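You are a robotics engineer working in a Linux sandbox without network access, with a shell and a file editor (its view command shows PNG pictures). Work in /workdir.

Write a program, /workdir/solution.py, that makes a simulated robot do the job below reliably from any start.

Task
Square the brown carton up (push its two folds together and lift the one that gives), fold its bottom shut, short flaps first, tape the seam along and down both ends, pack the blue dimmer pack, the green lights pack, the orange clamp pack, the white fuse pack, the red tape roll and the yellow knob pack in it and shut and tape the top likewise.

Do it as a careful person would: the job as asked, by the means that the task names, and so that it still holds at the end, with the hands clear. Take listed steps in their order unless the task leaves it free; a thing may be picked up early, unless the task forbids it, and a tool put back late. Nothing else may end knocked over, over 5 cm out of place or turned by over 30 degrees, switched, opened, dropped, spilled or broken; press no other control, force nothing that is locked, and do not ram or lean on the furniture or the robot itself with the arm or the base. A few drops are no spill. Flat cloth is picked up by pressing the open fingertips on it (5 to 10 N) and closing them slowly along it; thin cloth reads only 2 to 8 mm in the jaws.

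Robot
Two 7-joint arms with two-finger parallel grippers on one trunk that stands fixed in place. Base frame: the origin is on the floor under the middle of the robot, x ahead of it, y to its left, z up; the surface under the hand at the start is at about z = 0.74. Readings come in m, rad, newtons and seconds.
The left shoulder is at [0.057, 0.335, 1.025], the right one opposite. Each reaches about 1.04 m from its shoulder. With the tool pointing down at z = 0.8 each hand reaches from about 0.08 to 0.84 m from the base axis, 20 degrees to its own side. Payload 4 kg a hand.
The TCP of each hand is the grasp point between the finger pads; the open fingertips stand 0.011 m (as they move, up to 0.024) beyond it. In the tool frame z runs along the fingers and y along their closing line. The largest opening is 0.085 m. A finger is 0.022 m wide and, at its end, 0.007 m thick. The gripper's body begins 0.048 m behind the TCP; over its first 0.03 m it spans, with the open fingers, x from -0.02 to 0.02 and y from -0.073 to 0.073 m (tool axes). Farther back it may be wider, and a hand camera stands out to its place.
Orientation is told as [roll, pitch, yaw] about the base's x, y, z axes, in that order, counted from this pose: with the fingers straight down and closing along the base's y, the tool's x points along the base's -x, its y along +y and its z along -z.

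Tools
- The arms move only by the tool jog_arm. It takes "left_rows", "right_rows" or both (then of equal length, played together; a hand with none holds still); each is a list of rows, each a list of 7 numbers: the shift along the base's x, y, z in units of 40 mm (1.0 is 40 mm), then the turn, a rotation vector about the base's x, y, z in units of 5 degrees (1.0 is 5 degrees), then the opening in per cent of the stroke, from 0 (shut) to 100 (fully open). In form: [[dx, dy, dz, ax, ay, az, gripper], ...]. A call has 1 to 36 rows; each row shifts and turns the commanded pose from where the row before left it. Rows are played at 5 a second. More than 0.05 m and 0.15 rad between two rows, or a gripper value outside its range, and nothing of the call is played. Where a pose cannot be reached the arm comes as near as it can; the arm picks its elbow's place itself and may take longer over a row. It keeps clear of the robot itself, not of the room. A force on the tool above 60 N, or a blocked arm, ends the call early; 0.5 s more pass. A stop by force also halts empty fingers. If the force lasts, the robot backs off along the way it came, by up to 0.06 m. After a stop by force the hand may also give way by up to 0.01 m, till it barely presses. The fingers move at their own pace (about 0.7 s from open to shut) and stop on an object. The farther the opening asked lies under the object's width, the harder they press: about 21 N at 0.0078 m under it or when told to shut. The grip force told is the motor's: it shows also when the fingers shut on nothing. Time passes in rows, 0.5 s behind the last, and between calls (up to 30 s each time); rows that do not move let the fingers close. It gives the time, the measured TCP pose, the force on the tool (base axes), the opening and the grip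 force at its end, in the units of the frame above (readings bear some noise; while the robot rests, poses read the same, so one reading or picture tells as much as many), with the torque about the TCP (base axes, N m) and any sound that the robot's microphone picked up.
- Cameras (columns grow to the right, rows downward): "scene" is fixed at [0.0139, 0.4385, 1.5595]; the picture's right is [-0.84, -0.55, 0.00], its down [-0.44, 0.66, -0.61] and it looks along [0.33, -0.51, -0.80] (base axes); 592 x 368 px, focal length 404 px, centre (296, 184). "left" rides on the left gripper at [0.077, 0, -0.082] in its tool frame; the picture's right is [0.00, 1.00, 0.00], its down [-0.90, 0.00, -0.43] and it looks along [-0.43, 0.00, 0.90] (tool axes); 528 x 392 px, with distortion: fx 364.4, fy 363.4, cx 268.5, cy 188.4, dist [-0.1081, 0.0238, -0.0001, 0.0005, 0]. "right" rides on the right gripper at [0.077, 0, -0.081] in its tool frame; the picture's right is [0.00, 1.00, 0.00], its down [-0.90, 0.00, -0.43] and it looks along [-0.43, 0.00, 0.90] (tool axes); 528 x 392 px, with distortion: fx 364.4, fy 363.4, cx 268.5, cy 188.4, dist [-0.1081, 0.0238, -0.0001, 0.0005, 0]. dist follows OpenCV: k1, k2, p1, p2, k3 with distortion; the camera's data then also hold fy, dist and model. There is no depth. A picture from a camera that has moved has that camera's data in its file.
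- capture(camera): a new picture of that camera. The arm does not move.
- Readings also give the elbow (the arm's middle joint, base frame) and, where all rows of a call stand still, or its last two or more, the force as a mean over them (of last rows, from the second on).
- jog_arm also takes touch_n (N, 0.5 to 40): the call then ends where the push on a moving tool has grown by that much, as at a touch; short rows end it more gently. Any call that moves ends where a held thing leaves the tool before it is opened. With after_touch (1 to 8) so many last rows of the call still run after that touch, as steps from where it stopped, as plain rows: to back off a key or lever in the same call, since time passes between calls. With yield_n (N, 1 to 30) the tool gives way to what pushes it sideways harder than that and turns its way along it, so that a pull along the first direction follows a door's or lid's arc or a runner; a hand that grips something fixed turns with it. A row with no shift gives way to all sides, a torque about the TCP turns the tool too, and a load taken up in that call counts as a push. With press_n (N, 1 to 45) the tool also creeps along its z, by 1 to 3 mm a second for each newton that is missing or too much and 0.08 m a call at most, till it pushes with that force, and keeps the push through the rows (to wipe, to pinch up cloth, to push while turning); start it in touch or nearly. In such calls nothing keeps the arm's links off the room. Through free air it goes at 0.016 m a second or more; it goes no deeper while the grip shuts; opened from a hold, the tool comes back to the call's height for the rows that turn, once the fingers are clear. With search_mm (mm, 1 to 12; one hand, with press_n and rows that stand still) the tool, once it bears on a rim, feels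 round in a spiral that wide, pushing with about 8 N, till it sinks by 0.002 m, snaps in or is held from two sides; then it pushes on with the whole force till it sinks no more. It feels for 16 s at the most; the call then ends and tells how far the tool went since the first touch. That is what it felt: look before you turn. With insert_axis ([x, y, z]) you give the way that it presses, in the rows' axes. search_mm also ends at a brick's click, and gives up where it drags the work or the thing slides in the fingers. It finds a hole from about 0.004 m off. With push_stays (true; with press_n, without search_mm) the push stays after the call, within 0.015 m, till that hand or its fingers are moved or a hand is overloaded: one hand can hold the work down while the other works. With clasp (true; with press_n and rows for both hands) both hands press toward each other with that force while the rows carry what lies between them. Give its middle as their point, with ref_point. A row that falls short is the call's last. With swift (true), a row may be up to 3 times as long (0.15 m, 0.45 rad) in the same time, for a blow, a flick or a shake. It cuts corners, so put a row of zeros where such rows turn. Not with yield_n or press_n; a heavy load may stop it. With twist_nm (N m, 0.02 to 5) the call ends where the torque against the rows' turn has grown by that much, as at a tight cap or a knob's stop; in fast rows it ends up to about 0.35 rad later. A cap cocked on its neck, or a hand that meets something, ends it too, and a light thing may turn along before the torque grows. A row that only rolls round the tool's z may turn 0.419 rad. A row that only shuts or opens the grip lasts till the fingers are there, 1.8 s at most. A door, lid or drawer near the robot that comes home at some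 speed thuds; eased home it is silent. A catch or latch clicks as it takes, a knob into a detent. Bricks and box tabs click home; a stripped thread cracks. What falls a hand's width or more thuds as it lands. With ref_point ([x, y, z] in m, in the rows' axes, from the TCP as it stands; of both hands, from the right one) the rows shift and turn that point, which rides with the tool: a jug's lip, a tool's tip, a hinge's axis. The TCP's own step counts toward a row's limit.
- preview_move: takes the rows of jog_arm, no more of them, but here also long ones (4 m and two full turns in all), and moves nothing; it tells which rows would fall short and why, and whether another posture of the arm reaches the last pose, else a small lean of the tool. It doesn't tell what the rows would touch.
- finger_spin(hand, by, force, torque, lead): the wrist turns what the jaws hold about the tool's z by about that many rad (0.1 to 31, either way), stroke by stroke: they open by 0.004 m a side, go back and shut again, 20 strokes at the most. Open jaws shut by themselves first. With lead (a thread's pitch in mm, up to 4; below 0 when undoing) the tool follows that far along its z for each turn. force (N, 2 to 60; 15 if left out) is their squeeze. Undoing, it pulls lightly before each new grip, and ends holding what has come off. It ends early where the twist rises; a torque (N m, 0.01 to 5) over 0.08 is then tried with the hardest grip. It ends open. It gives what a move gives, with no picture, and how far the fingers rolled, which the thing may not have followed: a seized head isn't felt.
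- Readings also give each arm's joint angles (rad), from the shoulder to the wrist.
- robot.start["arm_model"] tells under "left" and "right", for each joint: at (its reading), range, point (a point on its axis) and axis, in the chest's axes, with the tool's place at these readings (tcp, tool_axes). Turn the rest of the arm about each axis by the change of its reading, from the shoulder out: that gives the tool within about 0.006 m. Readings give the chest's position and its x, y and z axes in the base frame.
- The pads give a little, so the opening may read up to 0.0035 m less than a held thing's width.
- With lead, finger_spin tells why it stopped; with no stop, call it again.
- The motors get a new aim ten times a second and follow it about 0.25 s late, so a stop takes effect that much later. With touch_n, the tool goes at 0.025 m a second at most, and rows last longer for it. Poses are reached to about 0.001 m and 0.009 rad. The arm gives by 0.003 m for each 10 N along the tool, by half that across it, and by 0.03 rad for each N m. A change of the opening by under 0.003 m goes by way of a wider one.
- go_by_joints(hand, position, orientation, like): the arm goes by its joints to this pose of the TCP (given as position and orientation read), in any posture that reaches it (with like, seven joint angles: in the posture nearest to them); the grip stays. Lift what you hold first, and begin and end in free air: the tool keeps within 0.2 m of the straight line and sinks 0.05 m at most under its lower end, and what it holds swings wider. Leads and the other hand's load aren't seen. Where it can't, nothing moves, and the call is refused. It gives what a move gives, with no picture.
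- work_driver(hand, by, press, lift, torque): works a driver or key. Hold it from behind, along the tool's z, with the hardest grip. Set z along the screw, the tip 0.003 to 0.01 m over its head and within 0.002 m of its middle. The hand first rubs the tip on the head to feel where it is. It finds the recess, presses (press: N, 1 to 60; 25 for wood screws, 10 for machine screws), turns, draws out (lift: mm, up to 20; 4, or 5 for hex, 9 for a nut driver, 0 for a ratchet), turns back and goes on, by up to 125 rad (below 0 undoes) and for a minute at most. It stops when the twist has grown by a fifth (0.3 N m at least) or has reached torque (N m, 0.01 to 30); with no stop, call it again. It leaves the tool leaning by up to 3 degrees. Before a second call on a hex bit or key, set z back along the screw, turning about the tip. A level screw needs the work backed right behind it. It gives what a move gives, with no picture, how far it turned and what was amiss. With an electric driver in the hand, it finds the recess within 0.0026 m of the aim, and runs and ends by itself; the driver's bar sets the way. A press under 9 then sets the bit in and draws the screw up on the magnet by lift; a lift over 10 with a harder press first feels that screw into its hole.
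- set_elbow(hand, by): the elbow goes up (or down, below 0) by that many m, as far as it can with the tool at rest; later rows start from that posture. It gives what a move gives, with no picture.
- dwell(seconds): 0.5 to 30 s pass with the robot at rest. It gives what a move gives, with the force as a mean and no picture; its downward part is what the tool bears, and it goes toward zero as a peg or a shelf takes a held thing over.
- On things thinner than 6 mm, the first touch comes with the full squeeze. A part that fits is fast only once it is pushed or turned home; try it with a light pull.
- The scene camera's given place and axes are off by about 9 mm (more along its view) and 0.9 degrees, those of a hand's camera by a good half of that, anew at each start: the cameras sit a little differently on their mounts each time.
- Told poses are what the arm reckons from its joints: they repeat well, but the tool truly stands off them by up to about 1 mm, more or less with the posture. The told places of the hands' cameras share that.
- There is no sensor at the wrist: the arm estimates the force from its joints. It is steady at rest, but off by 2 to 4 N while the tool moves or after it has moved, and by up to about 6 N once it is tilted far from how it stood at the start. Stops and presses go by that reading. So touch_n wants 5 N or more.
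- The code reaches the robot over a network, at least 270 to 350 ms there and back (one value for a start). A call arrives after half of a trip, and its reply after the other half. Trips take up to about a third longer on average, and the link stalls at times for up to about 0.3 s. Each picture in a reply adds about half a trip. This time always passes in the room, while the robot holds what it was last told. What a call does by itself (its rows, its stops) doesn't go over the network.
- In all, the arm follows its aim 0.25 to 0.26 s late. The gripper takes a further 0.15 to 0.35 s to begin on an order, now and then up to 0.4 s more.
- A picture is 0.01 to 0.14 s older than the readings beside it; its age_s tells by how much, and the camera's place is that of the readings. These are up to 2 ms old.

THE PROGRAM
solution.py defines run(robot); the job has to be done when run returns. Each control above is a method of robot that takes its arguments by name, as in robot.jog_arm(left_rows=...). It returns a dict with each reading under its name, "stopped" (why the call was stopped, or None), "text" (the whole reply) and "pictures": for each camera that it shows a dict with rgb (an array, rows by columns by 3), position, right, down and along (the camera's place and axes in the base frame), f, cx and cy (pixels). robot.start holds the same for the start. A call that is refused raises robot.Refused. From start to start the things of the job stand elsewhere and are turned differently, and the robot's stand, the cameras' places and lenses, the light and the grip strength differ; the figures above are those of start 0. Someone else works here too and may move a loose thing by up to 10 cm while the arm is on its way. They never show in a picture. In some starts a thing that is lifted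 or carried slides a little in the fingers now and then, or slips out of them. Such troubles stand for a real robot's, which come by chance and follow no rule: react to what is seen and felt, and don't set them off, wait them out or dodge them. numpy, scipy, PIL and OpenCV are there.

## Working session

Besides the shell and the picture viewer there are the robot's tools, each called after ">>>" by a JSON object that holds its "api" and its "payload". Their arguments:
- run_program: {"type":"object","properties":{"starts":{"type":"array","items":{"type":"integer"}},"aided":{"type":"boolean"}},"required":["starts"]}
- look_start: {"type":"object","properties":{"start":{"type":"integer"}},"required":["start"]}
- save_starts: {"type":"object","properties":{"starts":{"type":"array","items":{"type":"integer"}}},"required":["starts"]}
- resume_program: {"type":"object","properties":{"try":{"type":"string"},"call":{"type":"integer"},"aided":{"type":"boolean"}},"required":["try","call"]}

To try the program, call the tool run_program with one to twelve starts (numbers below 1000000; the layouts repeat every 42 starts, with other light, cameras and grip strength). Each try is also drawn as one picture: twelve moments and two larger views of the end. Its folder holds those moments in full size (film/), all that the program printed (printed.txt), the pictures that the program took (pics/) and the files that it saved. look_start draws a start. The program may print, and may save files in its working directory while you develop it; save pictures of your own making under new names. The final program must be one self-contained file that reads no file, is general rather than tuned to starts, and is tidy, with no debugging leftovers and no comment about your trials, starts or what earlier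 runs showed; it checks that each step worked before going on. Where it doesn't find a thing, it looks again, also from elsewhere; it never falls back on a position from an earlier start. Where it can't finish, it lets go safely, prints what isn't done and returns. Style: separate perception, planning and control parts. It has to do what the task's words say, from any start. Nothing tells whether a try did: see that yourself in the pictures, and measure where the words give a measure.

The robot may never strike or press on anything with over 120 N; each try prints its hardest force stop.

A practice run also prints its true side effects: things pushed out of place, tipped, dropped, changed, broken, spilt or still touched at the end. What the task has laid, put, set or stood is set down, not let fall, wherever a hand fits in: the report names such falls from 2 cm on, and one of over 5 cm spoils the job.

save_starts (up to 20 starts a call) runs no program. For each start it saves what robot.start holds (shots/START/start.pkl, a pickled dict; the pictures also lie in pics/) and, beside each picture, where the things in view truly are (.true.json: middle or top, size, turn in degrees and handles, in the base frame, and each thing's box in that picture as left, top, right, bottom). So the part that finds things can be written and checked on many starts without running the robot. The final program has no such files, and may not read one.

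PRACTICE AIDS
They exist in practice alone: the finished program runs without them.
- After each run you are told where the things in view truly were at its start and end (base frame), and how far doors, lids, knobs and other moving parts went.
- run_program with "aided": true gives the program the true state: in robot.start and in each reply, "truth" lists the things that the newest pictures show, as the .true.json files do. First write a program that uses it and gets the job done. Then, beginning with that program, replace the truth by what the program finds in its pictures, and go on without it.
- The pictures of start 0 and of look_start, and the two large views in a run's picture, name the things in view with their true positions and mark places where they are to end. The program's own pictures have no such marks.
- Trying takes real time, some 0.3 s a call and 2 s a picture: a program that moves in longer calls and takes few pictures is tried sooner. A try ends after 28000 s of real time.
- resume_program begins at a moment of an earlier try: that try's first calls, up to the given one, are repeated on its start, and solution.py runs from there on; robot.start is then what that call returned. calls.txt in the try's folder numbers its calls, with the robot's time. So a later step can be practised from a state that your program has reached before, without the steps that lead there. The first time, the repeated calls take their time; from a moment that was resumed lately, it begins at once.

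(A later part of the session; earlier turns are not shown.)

View /workdir/runs/074_start114/film.png

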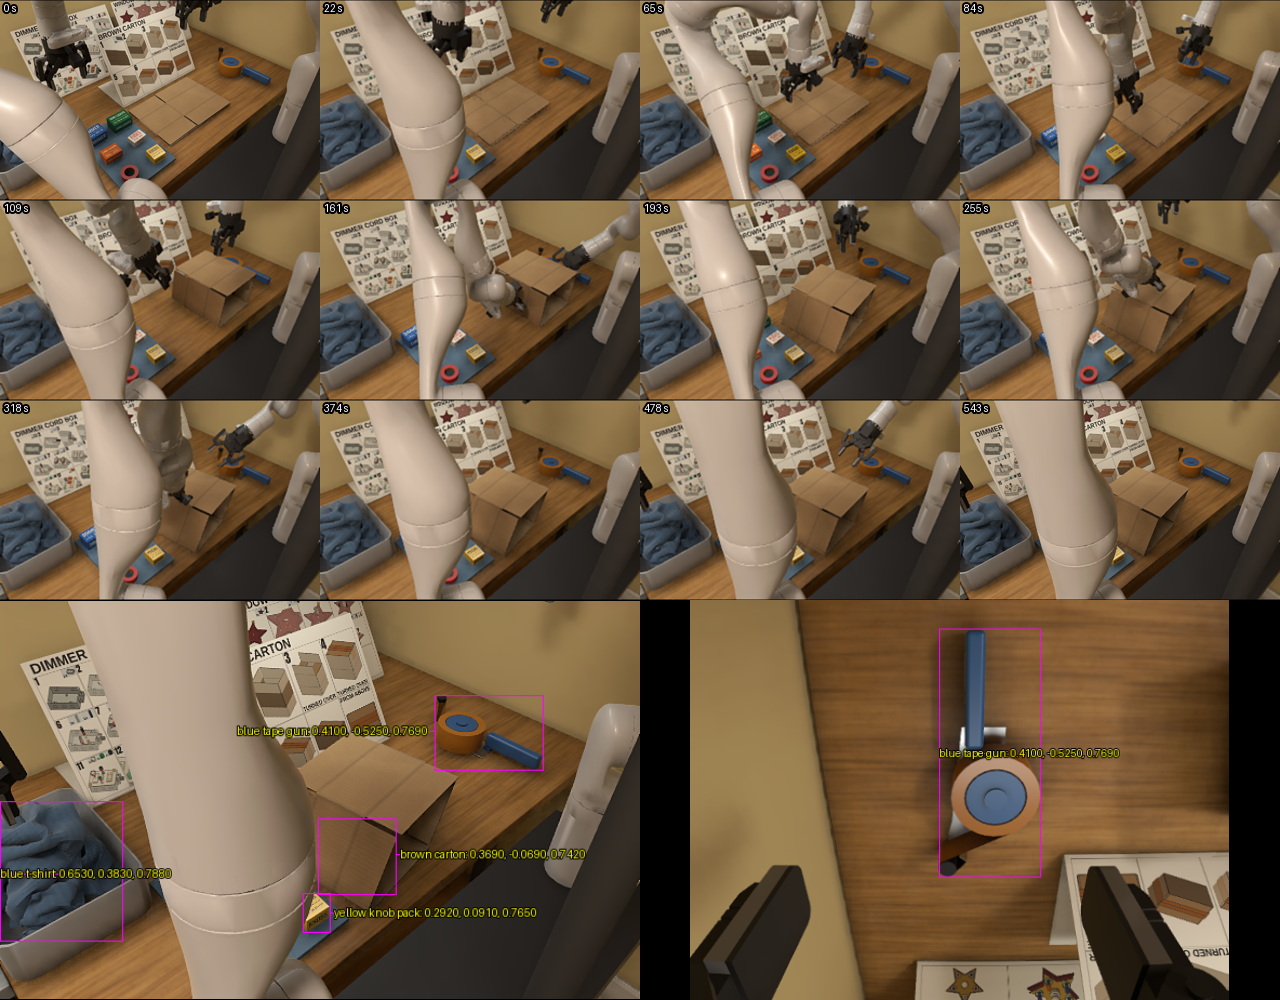

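```bash
cd /workdir && sed -n 1,400p src/f_steps.py
```

```text
# ---------------------------------------------------------------- the steps

TRIES = 3
Loan = namedtuple('Loan', 'thing home way opening')     # a thing in a hand, where it belongs, and how to set it down there


class Workplace:
    """What is known of where the things are, and the looking and reaching that all steps share."""

    def __init__(self, robot):
        self.room = Room()
        self.planner = Planner(robot.start, self.room)
        self.arms = Arms(robot, self.planner)
        self.flaws = dict.fromkeys(HANDS, Flaws())
        self.poses = {}
        self.carton, self.shape = FLAT, usual_shape(FLAT)
        self.sight, self.fit = None, None                   # the view in which a thing was last found, and how well
        self.spot = None                                    # where the carton is to stand while it is worked on
        self.loan = None
        self.disorder = False                               # whether a good has fallen into the carton out of its place

    @property
    def box(self):
        return self.poses['carton']

    def note(self, thing, pose, shape=None):
        self.poses[thing.name] = pose
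        self.room.put(thing.name, pose @ frame(thing.middle), thing.size)
        if thing.name == 'carton':
            self.carton, self.shape = thing, usual_shape(thing) if shape is None else shape

    def free_hands(self):
        return [hand for hand in HANDS if hand not in self.arms.holding]

    def park(self, *hands):
        for hand in hands:
            self.arms.approach(parking(hand, place(self.poses.get('carton', frame()))), opening=None if hand in self.arms.holding else STROKE)

    def approach(self, moves, touches=(), opening=None, busy=()):
        """Go to the start of a move; if there is no way, get the free hands out of the way first."""
        ways = self.arms.approach(moves, touches, opening)
        if ways is None:
            self.park(*(hand for hand in self.free_hands() if hand not in busy))
            ways = self.arms.approach(moves, touches, opening)
        if ways is None:
            raise NoWay('the arms find no way to do it')
        return ways

    # -------- looking

    def view(self, camera):
        arms = self.arms
        view = View(arms.picture(camera), self.flaws[camera])
        for hand in HANDS:
            if hand == camera:
                for corners in finger_hulls(arms.width(hand)):
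                    view.hide_hull(apply(arms.pose(hand), corners))
            else:
                view.hide_balls(self.planner.chains[hand].balls(arms.joints(hand), arms.load[hand]))
        return view

    def look_down(self, point, distance, yaw, hands=HANDS):
        hand, = self.approach([viewing(h, point, distance, yaw) for h in hands if h in self.free_hands()], opening=STROKE)
        return self.view(hand)

    def look_at(self, thing, pose, hands=HANDS, attempt=0):
        """A view from above of a thing at a pose; each further attempt is from elsewhere, and takes in more."""
        point = vec(*apply(pose, thing.middle)[:2], apply(pose, thing.corners).max(0)[2])
        distance = 0.18 + 0.7 * thing.size.max() + 0.03 * attempt
        return self.look_down(point, distance, yaw_of(pose) + 90 * (thing is FLAT) + 40 * attempt, hands)

    def find(self, thing, hands=HANDS, turn=25):
        """Look where the thing should be; what is not as expected has to be borne out by a look from elsewhere."""
        near, views = self.poses[thing.name], []
        for attempt in range(TRIES + 2):
            views = views[-1:] + [self.look_at(thing, near, hands, attempt)]
            fit = locate(thing, views, near, (0.115 + 0.03 * attempt,) * 2, min(90, turn + 15 * attempt))
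            if fit:
                self.note(thing, fit.pose, fit.shape)
                if fit.seen > 0.7 and distance_of(thing, fit.pose, near) < 0.02:
                    self.sight, self.fit = views[-1], fit
                    return fit.pose
                near = fit.pose
        raise Trouble(f'the {thing.name} is not to be seen as it should be')

    def search(self, thing):
        """Look over the table for a thing that has slipped away, from where the hand was on."""
        def look(point, distance, yaw):
            view = self.look_down(point, distance + 0.5 * thing.size.max(), yaw)
            view.hide_hull(apply(self.box, self.carton.corners))
            return view

        fall = vec(*place(self.arms.last_held)[:2], TABLE_Z)
        grid = [vec(self.room.front_x + x, self.room.wall_y + y, TABLE_Z) for x in (0.1, 0.28) for y in np.arange(0.12, 1.0, 0.17)]
        spots = [fall] + sorted(grid, key=lambda spot: norm(spot - fall))[:7]
        for spot in (spot for spot in spots if outside(self.carton, self.box, spot) > 0.02):
            with contextlib.suppress(Trouble):
                fit = locate_fallen(thing, [look(spot, 0.3, 90)], spot, 0.15)
                if fit:
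                    spot = apply(fit.pose, thing.middle)
                    away = unit((spot - place(self.box)) * (1, 1, 0))
                    views = [look(spot + rz(a) @ away * 0.07, 0.22, atan2(away[1], away[0]) + a) for a in (60, -60)]
                    fit = locate_fallen(thing, views, spot, 0.03)
                if fit:
                    self.note(thing, fit.pose)
                    return fit.pose
        raise Trouble(f'the {thing.name} has slipped away and is not to be found')

    def reach_for(self, thing, moves, touches, opening, hands=HANDS):
        """Go to the start of the move that `moves` lays out for the thing's pose, and see that it is still there."""
        exact = tolerance = 0.011 if isinstance(thing, Carton) else 0.006
        for _ in range(TRIES + 1):
            pose = self.poses[thing.name]
            ways = self.approach(moves(pose), touches, opening)
            views = [self.view(hand) for hand in ways if hand in self.free_hands()]
            moved = moved_by(thing, views, pose, self.shape if thing.name == 'carton' else ())
            if moved <= tolerance:
                return ways
            if distance_of(thing, self.find(thing, hands), pose) < 0.7 * exact:
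                tolerance = moved + exact       # it only seemed so from close by
        raise Trouble(f'the {thing.name} does not stay in its place')

    def survey(self):
        """Look over the table from many sides, which also tells the flaws of the hands' cameras; note what stands on it."""
        views = {hand: [] for hand in HANDS}

        def look(**sights):
            moves = {hand: surveying((x, y, TABLE_Z), yaw, pitch) for hand, (x, y, yaw, pitch) in sights.items()}
            both = self.arms.approach(moves, opening=STROKE)
            for hand in moves:
                if both or self.arms.approach({hand: moves[hand]}, opening=STROKE):
                    views[hand].append(self.view(hand))

        def find_table(calibrated=False):
            for hand in HANDS:
                self.flaws[hand] = Flaws(mount_error(views[hand]) if calibrated else np.eye(4), white_of(hand, views[hand]))
                for view in views[hand]:
                    view.allow_for(self.flaws[hand])
            seen = views['left'] + views['right']
            front = table_front(seen)
            end = front and table_end(seen, front)
            if end:
                self.room.front_x, self.room.wall_y = front, end + 0.02
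            return bool(end)

        for ahead in (0.0, 0.12, 0.24):
            look(left=(0.4 + ahead, 0.06, 0, 0), right=(0.4 + ahead, -0.37, 0, 0))
            look(left=(0.32 + ahead, 0.06, 180, 10), right=(0.38 + ahead, -0.7, -90, -18))
            look(right=(0.32 + ahead, -0.42, 180, 10))
            if find_table():
                break
        else:
            raise Trouble("the table's corner is not to be seen")
        for yaw, pitch in ((90, 0), (180, 10), (-90, 0), (0, -20)):
            x, y = self.room.front_x + 0.2, self.room.wall_y
            look(left=(x, y + 0.83, yaw, pitch), right=(x, y + 0.36, -yaw, pitch))
        find_table(calibrated=True)
        self.find_things(views['left'][-5:], views['right'][-5:])

    def find_things(self, left, right):
        """Go through the views of each side for what stands there; what they don't show gets a look of its own."""
        def spot(thing, views, near, reach, turn):
            fit = locate(thing, views, near, reach, turn)
            self.note(thing, fit.pose if fit else near)
            return fit.pose if fit else self.find(thing, turn=turn)

        x, y = self.room.front_x, self.room.wall_y
        self.room.put('clutter', frame((x + 0.45, y + 1.2, TABLE_Z)), (0.34, 0.44, 0.18))
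        leaflet = spot(LEAFLET, left + right, stand(x + 0.36, y + 0.53, 0, LEAFLET), (0.1, 0.15), 20)
        self.room.put(LEAFLET.name, leaflet @ frame(R=ry(LEAN)) @ frame((0.06, 0, 0.14)), (0.12, 0.44, 0.34))
        spot(FLAT, left + right, stand(x + 0.18, y + 0.62, 0, FLAT), (0.12, 0.2), 40)
        spot(GUN, right, stand(x + 0.35, y + 0.2, 0, GUN), (0.15, 0.17), 45)
        board = spot(GOODS_BOARD, left, stand(x + 0.18, y + 0.87, 45, GOODS_BOARD), (0.13, 0.17), 90)
        for good in GOODS:
            spot(good, left, stand(*place(board)[:2], 0, good, TABLE_Z + BOARD), (0.17, 0.17), 90)

    # -------- choosing where to work

    def clearance(self, thing, pose):
        """Cost of the thing standing so near to other things, or to the table's edge."""
        points = apply(pose, thing.low + thing.size * np.array(list(itertools.product(np.linspace(0, 1, 5), repeat=3))))
        gap = self.room.gap(np.column_stack([points, np.zeros(len(points))]), ('table', 'carton')).min()
        return shortfall(gap, 0.04, 0.008, 0.03) + shortfall(points[:, 0].min() - self.room.front_x, 0.025, -0.01, 0.03)

    def easiest(self, thing, spots, costs, count=1):
        """The best spots for the carton: `costs` yields, part by part, the cost of the work at a spot."""
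        best = []
        for pose in spots:
            total, bound = self.clearance(thing, pose), best[-1][0] if len(best) == count else BARRED
            for cost in costs(pose) if total < bound else ():
                total += cost
                if total >= bound:
                    break
            if total < bound:
                best = sorted(best + [(total, pose)], key=lambda pair: pair[0])[:count]
        if not best:
            raise Trouble('there is no room on the table that the arms reach')
        return [pose for _, pose in best]

    def spots(self, thing, yaws):
        xs = self.room.front_x + np.arange(0.1, 0.3, 0.02)
        ys = self.room.wall_y + np.arange(0.38, 0.72, 0.025)
        return [stand(x, y, yaw, thing) for x in xs for y in ys for yaw in yaws]

    def station(self, thing):
        """Where the carton is best shut and taped."""
        tape = taping()
        moves = [short_flaps(self.shape, thing is TUBE), straddling(), steadying(), long_flaps(self.shape),
                 reaching_sides() if thing is TUBE else keeping_short_flaps()]

        def costs(pose):
            if thing is OPEN:
                yield max(shortfall(outside(thing, pose, place(self.poses[good.name])), 0.11, 0.05, 0.04) for good in GOODS)
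            yield 2 * self.planner.ease_of(placed(tape, pose), ('carton', 'tape gun'), GUN_LOAD)
            for move in moves:
                yield self.planner.ease_of(placed(move, pose), ('carton',))

        return min(self.easiest(thing, self.spots(thing, range(0, 71, 5)), costs, 12), key=lambda pose: sum(costs(pose)) + self.tape_cost(pose))

    def tape_cost(self, pose):
        return self.planner.rate_pair(placed(starting_tape(), pose), ('carton', 'tape gun'), {'left': NO_LOAD, 'right': GUN_LOAD})

    # -------- holding things, and mishaps

    def grip(self, ways, width, opening=0):
        """Come down round a thing from above, and shut the fingers on it."""
        hand, = ways
        self.arms.follow(ways, 'above').play()
        if self.arms.follow(ways, 'grip', 0.05).play(touch_n=12):
            raise Trouble('the fingers meet something on their way down')
        self.arms.grasp(hand, width, opening)
        report(self.arms, 'gripped')

    def slipped(self, thing):
        """Whether the thing was taken up, and has not been seen to its place since."""
        return self.loan is not None and self.loan.thing is thing

    def put_back(self):
        """Set what a hand holds down where it belongs."""
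        arms = self.arms
        for hand in list(arms.holding):
            thing, home, way, opening = self.loan
            ways = self.approach({hand: [way]}, ('table', thing.name, *AMONG_GOODS))
            arms.follow(ways, 'above', 0.12).follow(ways, 'lower', 0.04)
            arms.release(hand, opening)
            arms.follow(ways, 'clear').play()
            self.note(thing, home)
            self.loan = None

    def recover(self):
        with contextlib.suppress(Lost):
            self.arms.draw_back()
            self.put_back()

    def give_up(self):
        """Leave the hands empty and clear; what can't be put back is lowered till it rests."""
        with contextlib.suppress(Trouble):
            self.recover()
        with contextlib.suppress(Trouble):
            for hand in list(self.arms.holding):
                aim = self.arms.aim[hand]
                self.arms.move({hand: raised(aim, TABLE_Z - place(aim)[2])}, 0.05, touch_n=8)
                self.arms.release(hand, STROKE)
                self.arms.draw_back()
            self.park(*HANDS)

    @contextlib.contextmanager
    def changing(self, thing, goal, check=None):
        """Round a move that is to leave the carton as `thing` at `goal`; afterwards, see that it has."""
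        def unlike_before():
            rival = before is not thing and locate(before, [self.sight], was, (0.115, 0.115), 25)
            if rival and rival.edges > self.fit.edges + 0.05:
                raise Trouble('the carton is still as it was')

        before, was = self.carton, self.box
        try:
            yield
        except Trouble as trouble:
            print(f'A move was cut short: {trouble}.')
            self.recover()
        self.note(thing, goal)
        try:
            self.find(thing)
            (check or unlike_before)()
        except Trouble:
            self.note(before, was)
            raise


class Job(Workplace):
    """The steps of the job. Each sees to it that it worked, and can be taken up again after a mishap."""

    # -------- squaring and moving the carton

    def lay_ready(self):
        """Slide the flat carton to where there is room to square it."""
        move = squaring()
        for _ in range(TRIES):
            flat = self.find(FLAT)
            spots = [flat] + [stand(self.room.front_x + x, self.room.wall_y + y, 0, FLAT)
                              for x in np.arange(0.12, 0.22, 0.015) for y in np.arange(0.55, 0.68, 0.015)]

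            def costs(pose):
                yield self.clearance(LYING, pose @ SQUARED) + (0 if pose is flat else 0.6) + abs(yaw_of(pose)) / 12
                yield self.planner.ease_of(placed(move, pose), ('carton', 'table'))

            goal, = self.easiest(FLAT, spots, costs)
            if offset(goal, flat) < 0.012:
                return
            ways = self.reach_for(FLAT, lambda pose: dragging(pose, goal), ('carton', 'table'), STROKE)
            self.arms.follow(ways, 'above').follow(ways, 'press', 0.04).play()
            report(self.arms, 'pressed')
            self.arms.follow(ways, 'drag', 0.08, 0.3).pause(ways, 1).follow(ways, 'clear', 0.15).play()
            self.note(FLAT, goal)
        raise Trouble('the flat carton does not slide into place')

    def push_folds(self):
        """Push the folds together, at another height if need be, till the force tells that one gives."""
        arms = self.arms
        for higher in (0, 0.0015, -0.0015, 0.003):
            self.lay_ready()
            ways = self.reach_for(FLAT, lambda pose: placed(squaring(higher), pose), ('carton', 'table'),
                                  {'left': CLASP_OPENING, 'right': STROKE})
            across = self.box[:3, 1]
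            arms.follow(ways, 'above').follow(ways, 'down', 0.06).play()
            report(arms, 'down')
            idle = arms.squeeze(across)
            arms.follow(ways, 'push', 0.03).play()
            report(arms, 'push')
            arms.follow(ways, 'open', 0.03).play()
            report(arms, 'open')
            if 3 < arms.squeeze(across) - idle < 28:
                return ways
            arms.move({h: shifted(arms.aim[h], across * 0.04 * SIDE[h]) for h in HANDS}, 0.06)
            arms.follow(ways, 'hover').play()
        raise Trouble('its fold does not rise')

    def square_up(self):
        ways = self.push_folds()
        with self.changing(LYING, self.box @ SQUARED):
            self.arms.follow(ways, 'rise', 0.07).follow(ways, 'level', 0.05, 0.5).follow(ways, 'leave')
            self.arms.follow(ways, 'over', 0.07).pause(HANDS, 10).follow(ways, 'back', 0.1).play()

    def carry(self, moves, thing):
        """Do a two-handed carry, after which the carton should be `thing`."""
        arms = self.arms
        ways = self.reach_for(self.carton, moves, ('carton',), CLASP_OPENING)
        with self.changing(thing, ways['left'].goal):
            arms.follow(ways, 'near').follow(ways, 'clasp', 0.05).play()
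            report(arms, 'clasped')
            arms.follow(ways, 'course', 0.12, 0.5).follow(ways, 'land', 0.04).play()
            report(arms, 'landed')
            arms.follow(ways, 'part', 0.05).follow(ways, 'clear').play()

    def stand_up(self):
        station = self.station(TUBE)

        def costs(pose):
            yield 3 * norm(place(pose) - place(station)) + 3 * norm(place(pose) - place(self.box))
            yield self.planner.ease_of(standing_up(self.box, pose), ('carton',))

        if self.carton is LYING:
            goals = self.easiest(TUBE, self.spots(TUBE, (85,)), costs, 3)
            self.carry(lambda pose: [standing_up(pose, goal) for goal in goals], TUBE)
        self.swing_to(station)

    def turn_over(self):
        def costs(pose):
            yield 3 * norm(place(pose) - place(self.box)) + self.clearance(TUBE, pose @ frame(R=ry(90)))
            yield self.planner.ease_of(turning_over(self.box, pose), ('carton',))

        if self.carton is BOTTOM_TAPED:
            middles = self.easiest(BOTTOM_TAPED, self.spots(BOTTOM_TAPED, (-20, -5, 10, 25)), costs, 3)
            self.carry(lambda pose: [turning_over(pose, middle) for middle in middles], OPEN)
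        self.swing_to(self.station(OPEN))
        self.spread_long_flaps()

    def swing_to(self, goal):
        arms, lift, self.spot = self.arms, 0.01 if self.carton.shut else 0.03, goal
        for _ in range(TRIES):
            self.park(*(hand for hand in HANDS if place(arms.aim[hand])[2] < TABLE_Z + self.carton.size[2] + 0.07))
            ways = self.reach_for(self.carton, lambda pose: swinging(pose, goal, lift), ('carton',), 0.045)
            hand, = ways
            arms.follow(ways, 'pinch', 0.1).play()
            try:
                arms.grasp(hand, CARD)
                report(arms, 'pinched')
                arms.follow(ways, 'lift', 0.05).follow(ways, 'course', 0.1, 0.5).follow(ways, 'land', 0.05).play()
                self.note(self.carton, goal)
            finally:
                arms.release(hand, 0.04)
            arms.follow(ways, 'clear').play()
            if offset(self.find(self.carton), goal) < 0.03:
                return
        raise Trouble('the carton does not come to where it can be shut')

    def bring_back(self):
        """Return a carton that has been shoved to its spot."""
```

```bash
cd /workdir && sed -n 400,720p src/f_steps.py
```

```text
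        """Return a carton that has been shoved to its spot."""
        if self.carton.long:
            self.carry(lambda pose: shifting(self.carton, pose, self.spot), self.carton)
        else:
            self.swing_to(self.spot)

    # -------- the flaps

    def look_at_carton(self, state):
        self.note(state, self.box)
        self.park('right')
        self.find(state, ('left',))

    def spread_long_flaps(self):
        ways = self.reach_for(self.carton, lambda pose: placed(spreading(self.shape), pose), ('carton',), 0)
        self.arms.follow(ways, 'inside', 0.1).follow(ways, 'spread', 0.06).pause(HANDS, 3).play()
        report(self.arms, 'spread')
        self.arms.follow(ways, 'back', 0.12).play()
        self.look_at_carton(self.carton)

    def fold(self, state, push):
        """Push flaps in, again if need be, till the carton is seen in the state wanted."""
        for _ in range(TRIES):
            if offset(self.box, self.spot) > 0.06:
                self.bring_back()
            push()
            self.look_at_carton(state)
            if (self.shape - usual_shape(state))[1:].min() > -22:
                return
        raise Trouble('its flaps do not stay folded')

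    def push_short_flaps(self):
        """Both hands push at once, so that the light carton stays where it is."""
        arms, caught = self.arms, False
        for _ in range(TRIES):
            if caught or self.shape[2::2].max() > -3:
                self.spread_long_flaps()
            ways = self.reach_for(self.carton, lambda pose: placed(short_flaps(self.shape, not self.carton.shut), pose), ('carton',), 0)
            arms.follow(ways, 'beside').play()
            caught = arms.follow(ways, 'start').play(touch_n=12)
            report(arms, 'start')
            if not caught:
                stuck = arms.follow(ways, 'fold', 0.04).play(touch_n=30)
                report(arms, 'stuck' if stuck else 'folded')
                arms.pause(HANDS, 34).play()        # a crease sets with time
                return arms.draw_back() if stuck else arms.follow(ways, 'back', 0.12).play()
            arms.follow(ways, 'beside', 0.06).follow(ways, 'hover').play()
        raise Trouble('its short flaps catch on the long ones')

    def push_flaps(self, ways):
        self.arms.follow(ways, 'beside').follow(ways, 'start', 0.07).play()
        if self.arms.follow(ways, 'fold', 0.04).play(touch_n=30):
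            raise Trouble('a long flap is jammed')
        return self.arms

    def push_long_bottom_flaps(self):
        ways = self.reach_for(self.carton, lambda pose: placed(long_flaps(self.shape), pose), ('carton',), 0)
        self.push_flaps(ways).pause(HANDS, 10).follow(ways, 'back', 0.12).play()

    def push_long_top_flaps(self):
        """The left hand keeps the short flaps down till the first long one lies on them."""
        arms = self.arms
        keep = self.reach_for(self.carton, lambda pose: placed(keeping_short_flaps(), pose), ('carton',), STROKE, ('left',))
        arms.follow(keep, 'press', 0.08).play()
        report(arms, 'kept')
        right = self.approach(placed(long_flaps(self.shape, ('right',)), self.box), ('carton',), 0, busy=keep)
        self.push_flaps(right).follow(keep, 'hover', 0.15).play()
        left = self.approach(placed(long_flaps(self.shape, ('left',)), self.box), ('carton',), 0, busy=right)
        self.push_flaps(left).pause(left, 10).play()
        report(arms, 'long')
        arms.follow({**left, **right}, 'back', 0.12).play()

    # -------- the tape

    def take_gun(self):
        """If the gun has slipped away before, it is still to go back where it lay at first."""
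        arms, slipped = self.arms, self.slipped(GUN)
        home = self.loan.home if slipped else self.poses[GUN.name]
        if slipped:
            self.search(GUN)
        else:
            self.find(GUN, ('right',))
        try:
            ways = self.reach_for(GUN, lambda pose: placed(taking_gun(), pose), ('tape gun', 'table'), GUN_OPENING, ('right',))
        except NoWay:
            self.draw_gun(home, 0.12 if slipped else 0.04)
            raise
        self.grip(ways, HANDLE, HANDLE - 0.0035)
        home = home if slipped else self.poses[GUN.name]
        self.loan = Loan(GUN, home, laying_gun().at(home), GUN_OPENING)
        arms.follow(ways, 'swivel', 0.05).play()
        arms.grasp('right', HANDLE)
        arms.follow(ways, 'lift', 0.1).play()
        report(arms, 'lifted')
        self.room.drop(GUN.name)
        arms.load['right'] = GUN_LOAD

    def draw_gun(self, toward, far):
        """Draw a gun that can't be taken up where it lies some way toward a better place."""
        arms, pose = self.arms, self.poses[GUN.name]
        goal = blend(pose, toward, far / max(far, offset(pose, toward)))
        ways = self.reach_for(GUN, lambda pose: drawing_gun(pose, goal), ('tape gun', 'table'), GUN_OPENING)
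        hand, = ways
        try:
            self.grip(ways, HANDLE)
            arms.follow(ways, 'draw', 0.05, 0.3).follow(ways, 'land', 0.04).play()
            report(arms, 'drawn')
            self.note(GUN, goal)
        finally:
            arms.release(hand, GUN_OPENING)
        arms.follow(ways, 'clear').play()

    def press_on(self, goal, inward, lag):
        """Move the gun to `goal`, and on till its roller lags so far behind its aim. Returns the extra shift."""
        extra = 0.0
        for _ in range(TRIES):
            self.arms.move({'right': shifted(goal, inward * extra)}, 0.03)
            missing = lag - self.arms.lag('right', place(inverse(GUN_GRIP))) @ inward
            say('lag', round(lag - missing, 4), round(extra, 4))
            if abs(missing) < 0.0015:
                break
            extra = np.clip(extra + missing, -0.006, 0.012)
        return frame(inward * extra)

    def run_tape(self, hold, gun):
        """The left hand holds the flaps down ahead of the gun at first, and steadies the carton behind it later."""
        arms, box = self.arms, self.box
        along, across = box[:3, 0], box[:3, 1]
        middle, near = gun.then
        arms.move({'left': hold['press'][0]}, 0.06)
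        report(arms, 'straddled')
        arms.move({'right': gun['beside']}, 0.08)
        arms.heard.clear()
        extra = self.press_on(gun['press'][0], -along, 0.0095)
        report(arms, 'far')
        arms.add({'right': extra @ gun['leg']}, 0.04).add({'right': extra @ gun['corner']}, 0.03).move({'right': gun['along']}, 0.05)
        report(arms, 'half')
        arms.add({'left': [raised(arms.aim['left'], 0.035), shifted(raised(arms.aim['left'], 0.06), across * 0.18)]}, 0.15)
        arms.set_elbow_for('right', middle, ('carton',))
        arms.move({'right': middle['along']}, 0.05, 0.3)
        report(arms, 'along')
        arms.set_elbow_for('right', near, ('carton',))
        steady = self.approach(placed(steadying(), box), ('carton',), HOLD_OPENING)
        arms.follow(steady, 'press', 0.05).play()
        report(arms, 'steadied')
        arms.move({'right': near['corner']}, 0.03)
        extra = self.press_on(near['press'][0], along, 0.006)
        report(arms, 'near')
        arms.move({'right': extra @ near['leg']}, 0.03)
        report(arms, 'leg')
        say('HEARD', ''.join(sound[0] for sound in arms.heard))
        arms.heard.clear()
        for pose in near['cut']:
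            if 'snap' not in arms.heard:
                arms.move({'right': extra @ pose}, 0.03, 0.2)
                report(arms, 'cut')
        arms.add({'right': near['leave']}, 0.06).follow(steady, 'hover', 0.1).play()
        say('HEARD', arms.heard)

    def tape(self, thing):
        if self.tape_cost(self.box) > self.tape_cost(self.spot) + 6:
            self.bring_back()
        self.take_gun()
        ways = self.reach_for(self.carton, lambda pose: placed(starting_tape(), pose), ('carton',), {'left': STRADDLE_OPENING, 'right': 0})
        with self.changing(thing, self.box, self.check_tape):
            self.run_tape(ways['left'], ways['right'])
            self.note(thing, self.box)
            self.park('left')
            self.put_back()

    def fetch_gun_back(self):
        """Only needed if the gun has slipped from the hand."""
        if self.slipped(GUN):
            self.take_gun()
            self.put_back()

    def check_tape(self):
        """The tape has to lie along the seam, and down each end that a hand's camera can get a view of."""
        if seam_taped(self.sight, self.box) < 0.7 and seam_taped(self.look_at(self.carton, self.box, attempt=2), self.box) < 0.7:
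            raise Trouble('the tape does not lie along the seam')
        for end in (1, -1):
            point, out = apply(self.box, (end * END, 0, RIM - 0.02)), self.box[:3, 0] * end
            for hand in self.arms.approach([viewing(h, point, 0.24, yaw_of(self.box) + 90, out) for h in HANDS], opening=STROKE) or ():
                if leg_length(self.view(hand), self.box, end) < 0.03:
                    raise Trouble('the tape does not run down both ends')

    # -------- the goods

    def take(self, good):
        """Take a good and bring it over its place in the carton. Returns the hand's way on from there."""
        def moves(pose):
            ways = packing(good, pose, self.box)
            for way in ways:
                way.cost += self.planner.squeeze([way[stage][0] for stage in ('hover', 'grip')], ('table', *AMONG_GOODS))
            return [{hand: ways} for hand in HANDS]

        arms, width = self.arms, good.size[1]
        ways = self.reach_for(good, moves, ('carton', *AMONG_GOODS), width + 0.024)
        (hand, way), = ways.items()
        self.grip(ways, width)
        self.loan = Loan(good, self.poses[good.name], setting_down(way['grip']), width + 0.024)
        arms.follow(ways, 'lift', 0.15).follow(ways, 'up').follow(ways, 'over').play()
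        view = self.view(hand)
        view.hide_hull(apply(arms.pose(hand) @ inverse(good_grip(good)), 1.15 * good.corners))
        if moved_by(OPEN, [view], self.box, self.shape) > 0.02:
            self.park(hand)
            ways = self.approach({hand: putting(good, self.find(OPEN), good.along)}, ('carton',))
        return ways

    def lower(self, good, ways):
        """Lower a good on to its place; among goods in disorder, till it rests. Returns whether it got low enough."""
        arms, ((hand, way),) = self.arms, ways.items()
        depth, spare = (good.base, HEADROOM - good.base - good.size[2]) if self.disorder else (0, 0.015)
        arms.move({hand: raised(way['put'][0], -depth)}, 0.05, touch_n=10)
        report(arms, 'put')
        if place(arms.pose(hand))[2] - place(way['put'][0])[2] < spare:
            return True
        arms.follow(ways, 'over', 0.1).play()
        return False

    def pack(self, good):
        arms = self.arms
        if not (self.slipped(good) and self.retrieve(good)):
            ways, along = self.take(good), good.along
            hand, = ways
            others = [x for x in (-along, 0, 0.035, -0.035) if abs(x - along) > 0.02] * self.disorder
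            with contextlib.suppress(Lost):
                while not self.lower(good, ways):
                    if not others:
                        raise Trouble('something is in its way in the carton')
                    along = others.pop(0)
                    ways = self.approach({hand: putting(good, self.box, along)}, ('carton',))
            arms.release(hand, good.size[1] + 0.01)
            arms.follow(ways, 'clear', 0.15).play()
            slot = self.box @ good.slot(along)
            if not (lies_at(good, self.view(hand), slot) or lies_at(good, self.look_at(OPEN, self.box), slot)):
                raise Trouble('it is not to be seen in its place in the carton')
        self.room.drop(good.name)
        self.loan = None

    def retrieve(self, good):
        """Returns whether a good that has slipped away lies in the carton; if not, it is brought back to its own place."""
        arms, home = self.arms, self.loan.home
        self.room.drop(good.name)
        self.find(OPEN)
        if shows_inside(good, self.sight, self.box):
            self.disorder |= not lies_at(good, self.sight, self.box @ good.slot(good.along))
            return True
        pose = self.search(good)
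        if pose[2, 2] < 0.9999 or offset(pose, home, 0) > 0.02:
            self.fetch(good, home)
        return False

    def fetch(self, good, home):
        def moves(pose):
            ways = fetching(good, pose, home)
            return [{hand: sorted(ways, key=lambda way: self.planner.ease(hand, way, NO_LOAD, touches))[:10]} for hand in HANDS]

        arms, touches = self.arms, (good.name, GOODS_BOARD.name)
        ways = self.reach_for(good, moves, touches, STROKE)
        (hand, way), = ways.items()
        width = np.abs(way['grip'][0][:3, 1] @ self.poses[good.name][:3, :3]) @ good.size
        arms.opening[hand] = min(STROKE, width + 0.024)
        self.loan = Loan(good, home, setting_down(way['put']), arms.opening[hand])
        self.grip(ways, width)
        arms.follow(ways, 'up').follow(ways, 'over').follow(ways, 'put', 0.04)
        arms.release(hand, self.loan.opening)
        arms.follow(ways, 'clear').play()
        self.note(good, home)
        self.find(good)

    # -------- the whole job

    def steps(self):
        step = functools.partial
        return [('find the things', self.survey),
                ('square the carton up', self.square_up),
                ('stand it bottom up', self.stand_up),
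                ('fold the short bottom flaps', step(self.fold, BOTTOM_BEGUN, self.push_short_flaps)),
                ('fold the long bottom flaps', step(self.fold, BOTTOM_FOLDED, self.push_long_bottom_flaps)),
                ('tape the bottom', step(self.tape, BOTTOM_TAPED)),
                ('put the tape gun aside', self.fetch_gun_back),
                ('turn the carton over', self.turn_over),
                *((f'pack the {good.name}', step(self.pack, good)) for good in GOODS),
                ('fold the short top flaps', step(self.fold, TOP_BEGUN, self.push_short_flaps)),
                ('fold the long top flaps', step(self.fold, TOP_FOLDED, self.push_long_top_flaps)),
                ('tape the top', step(self.tape, TOP_TAPED)),
                ('put the tape gun back', self.fetch_gun_back),
                ('take the hands away', step(self.park, *HANDS))]

    def do(self, name, step):
        """Do a step; after a mishap, take it up again."""
        for attempt in range(TRIES + 1):
            try:
                if attempt:
                    self.recover()
                return step()
            except Trouble as trouble:
                print(f'Trying again to {name}: {trouble}.')
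                say('TROUBLE', [f.name for f in traceback.extract_tb(trouble.__traceback__)][1:])
                report(self.arms)
        self.recover()
        return step()


def run(robot):
    job = Job(robot)
    steps = job.steps()
    for i, (name, step) in enumerate(steps):
        try:
            job.do(name, step)
        except (Trouble, robot.Refused) as trouble:
            job.give_up()
            print(f'Could not {name}: {trouble}. Not done: {"; ".join(name for name, _ in steps[i:])}.')
            return
    print('The carton is packed, shut and taped.')
```

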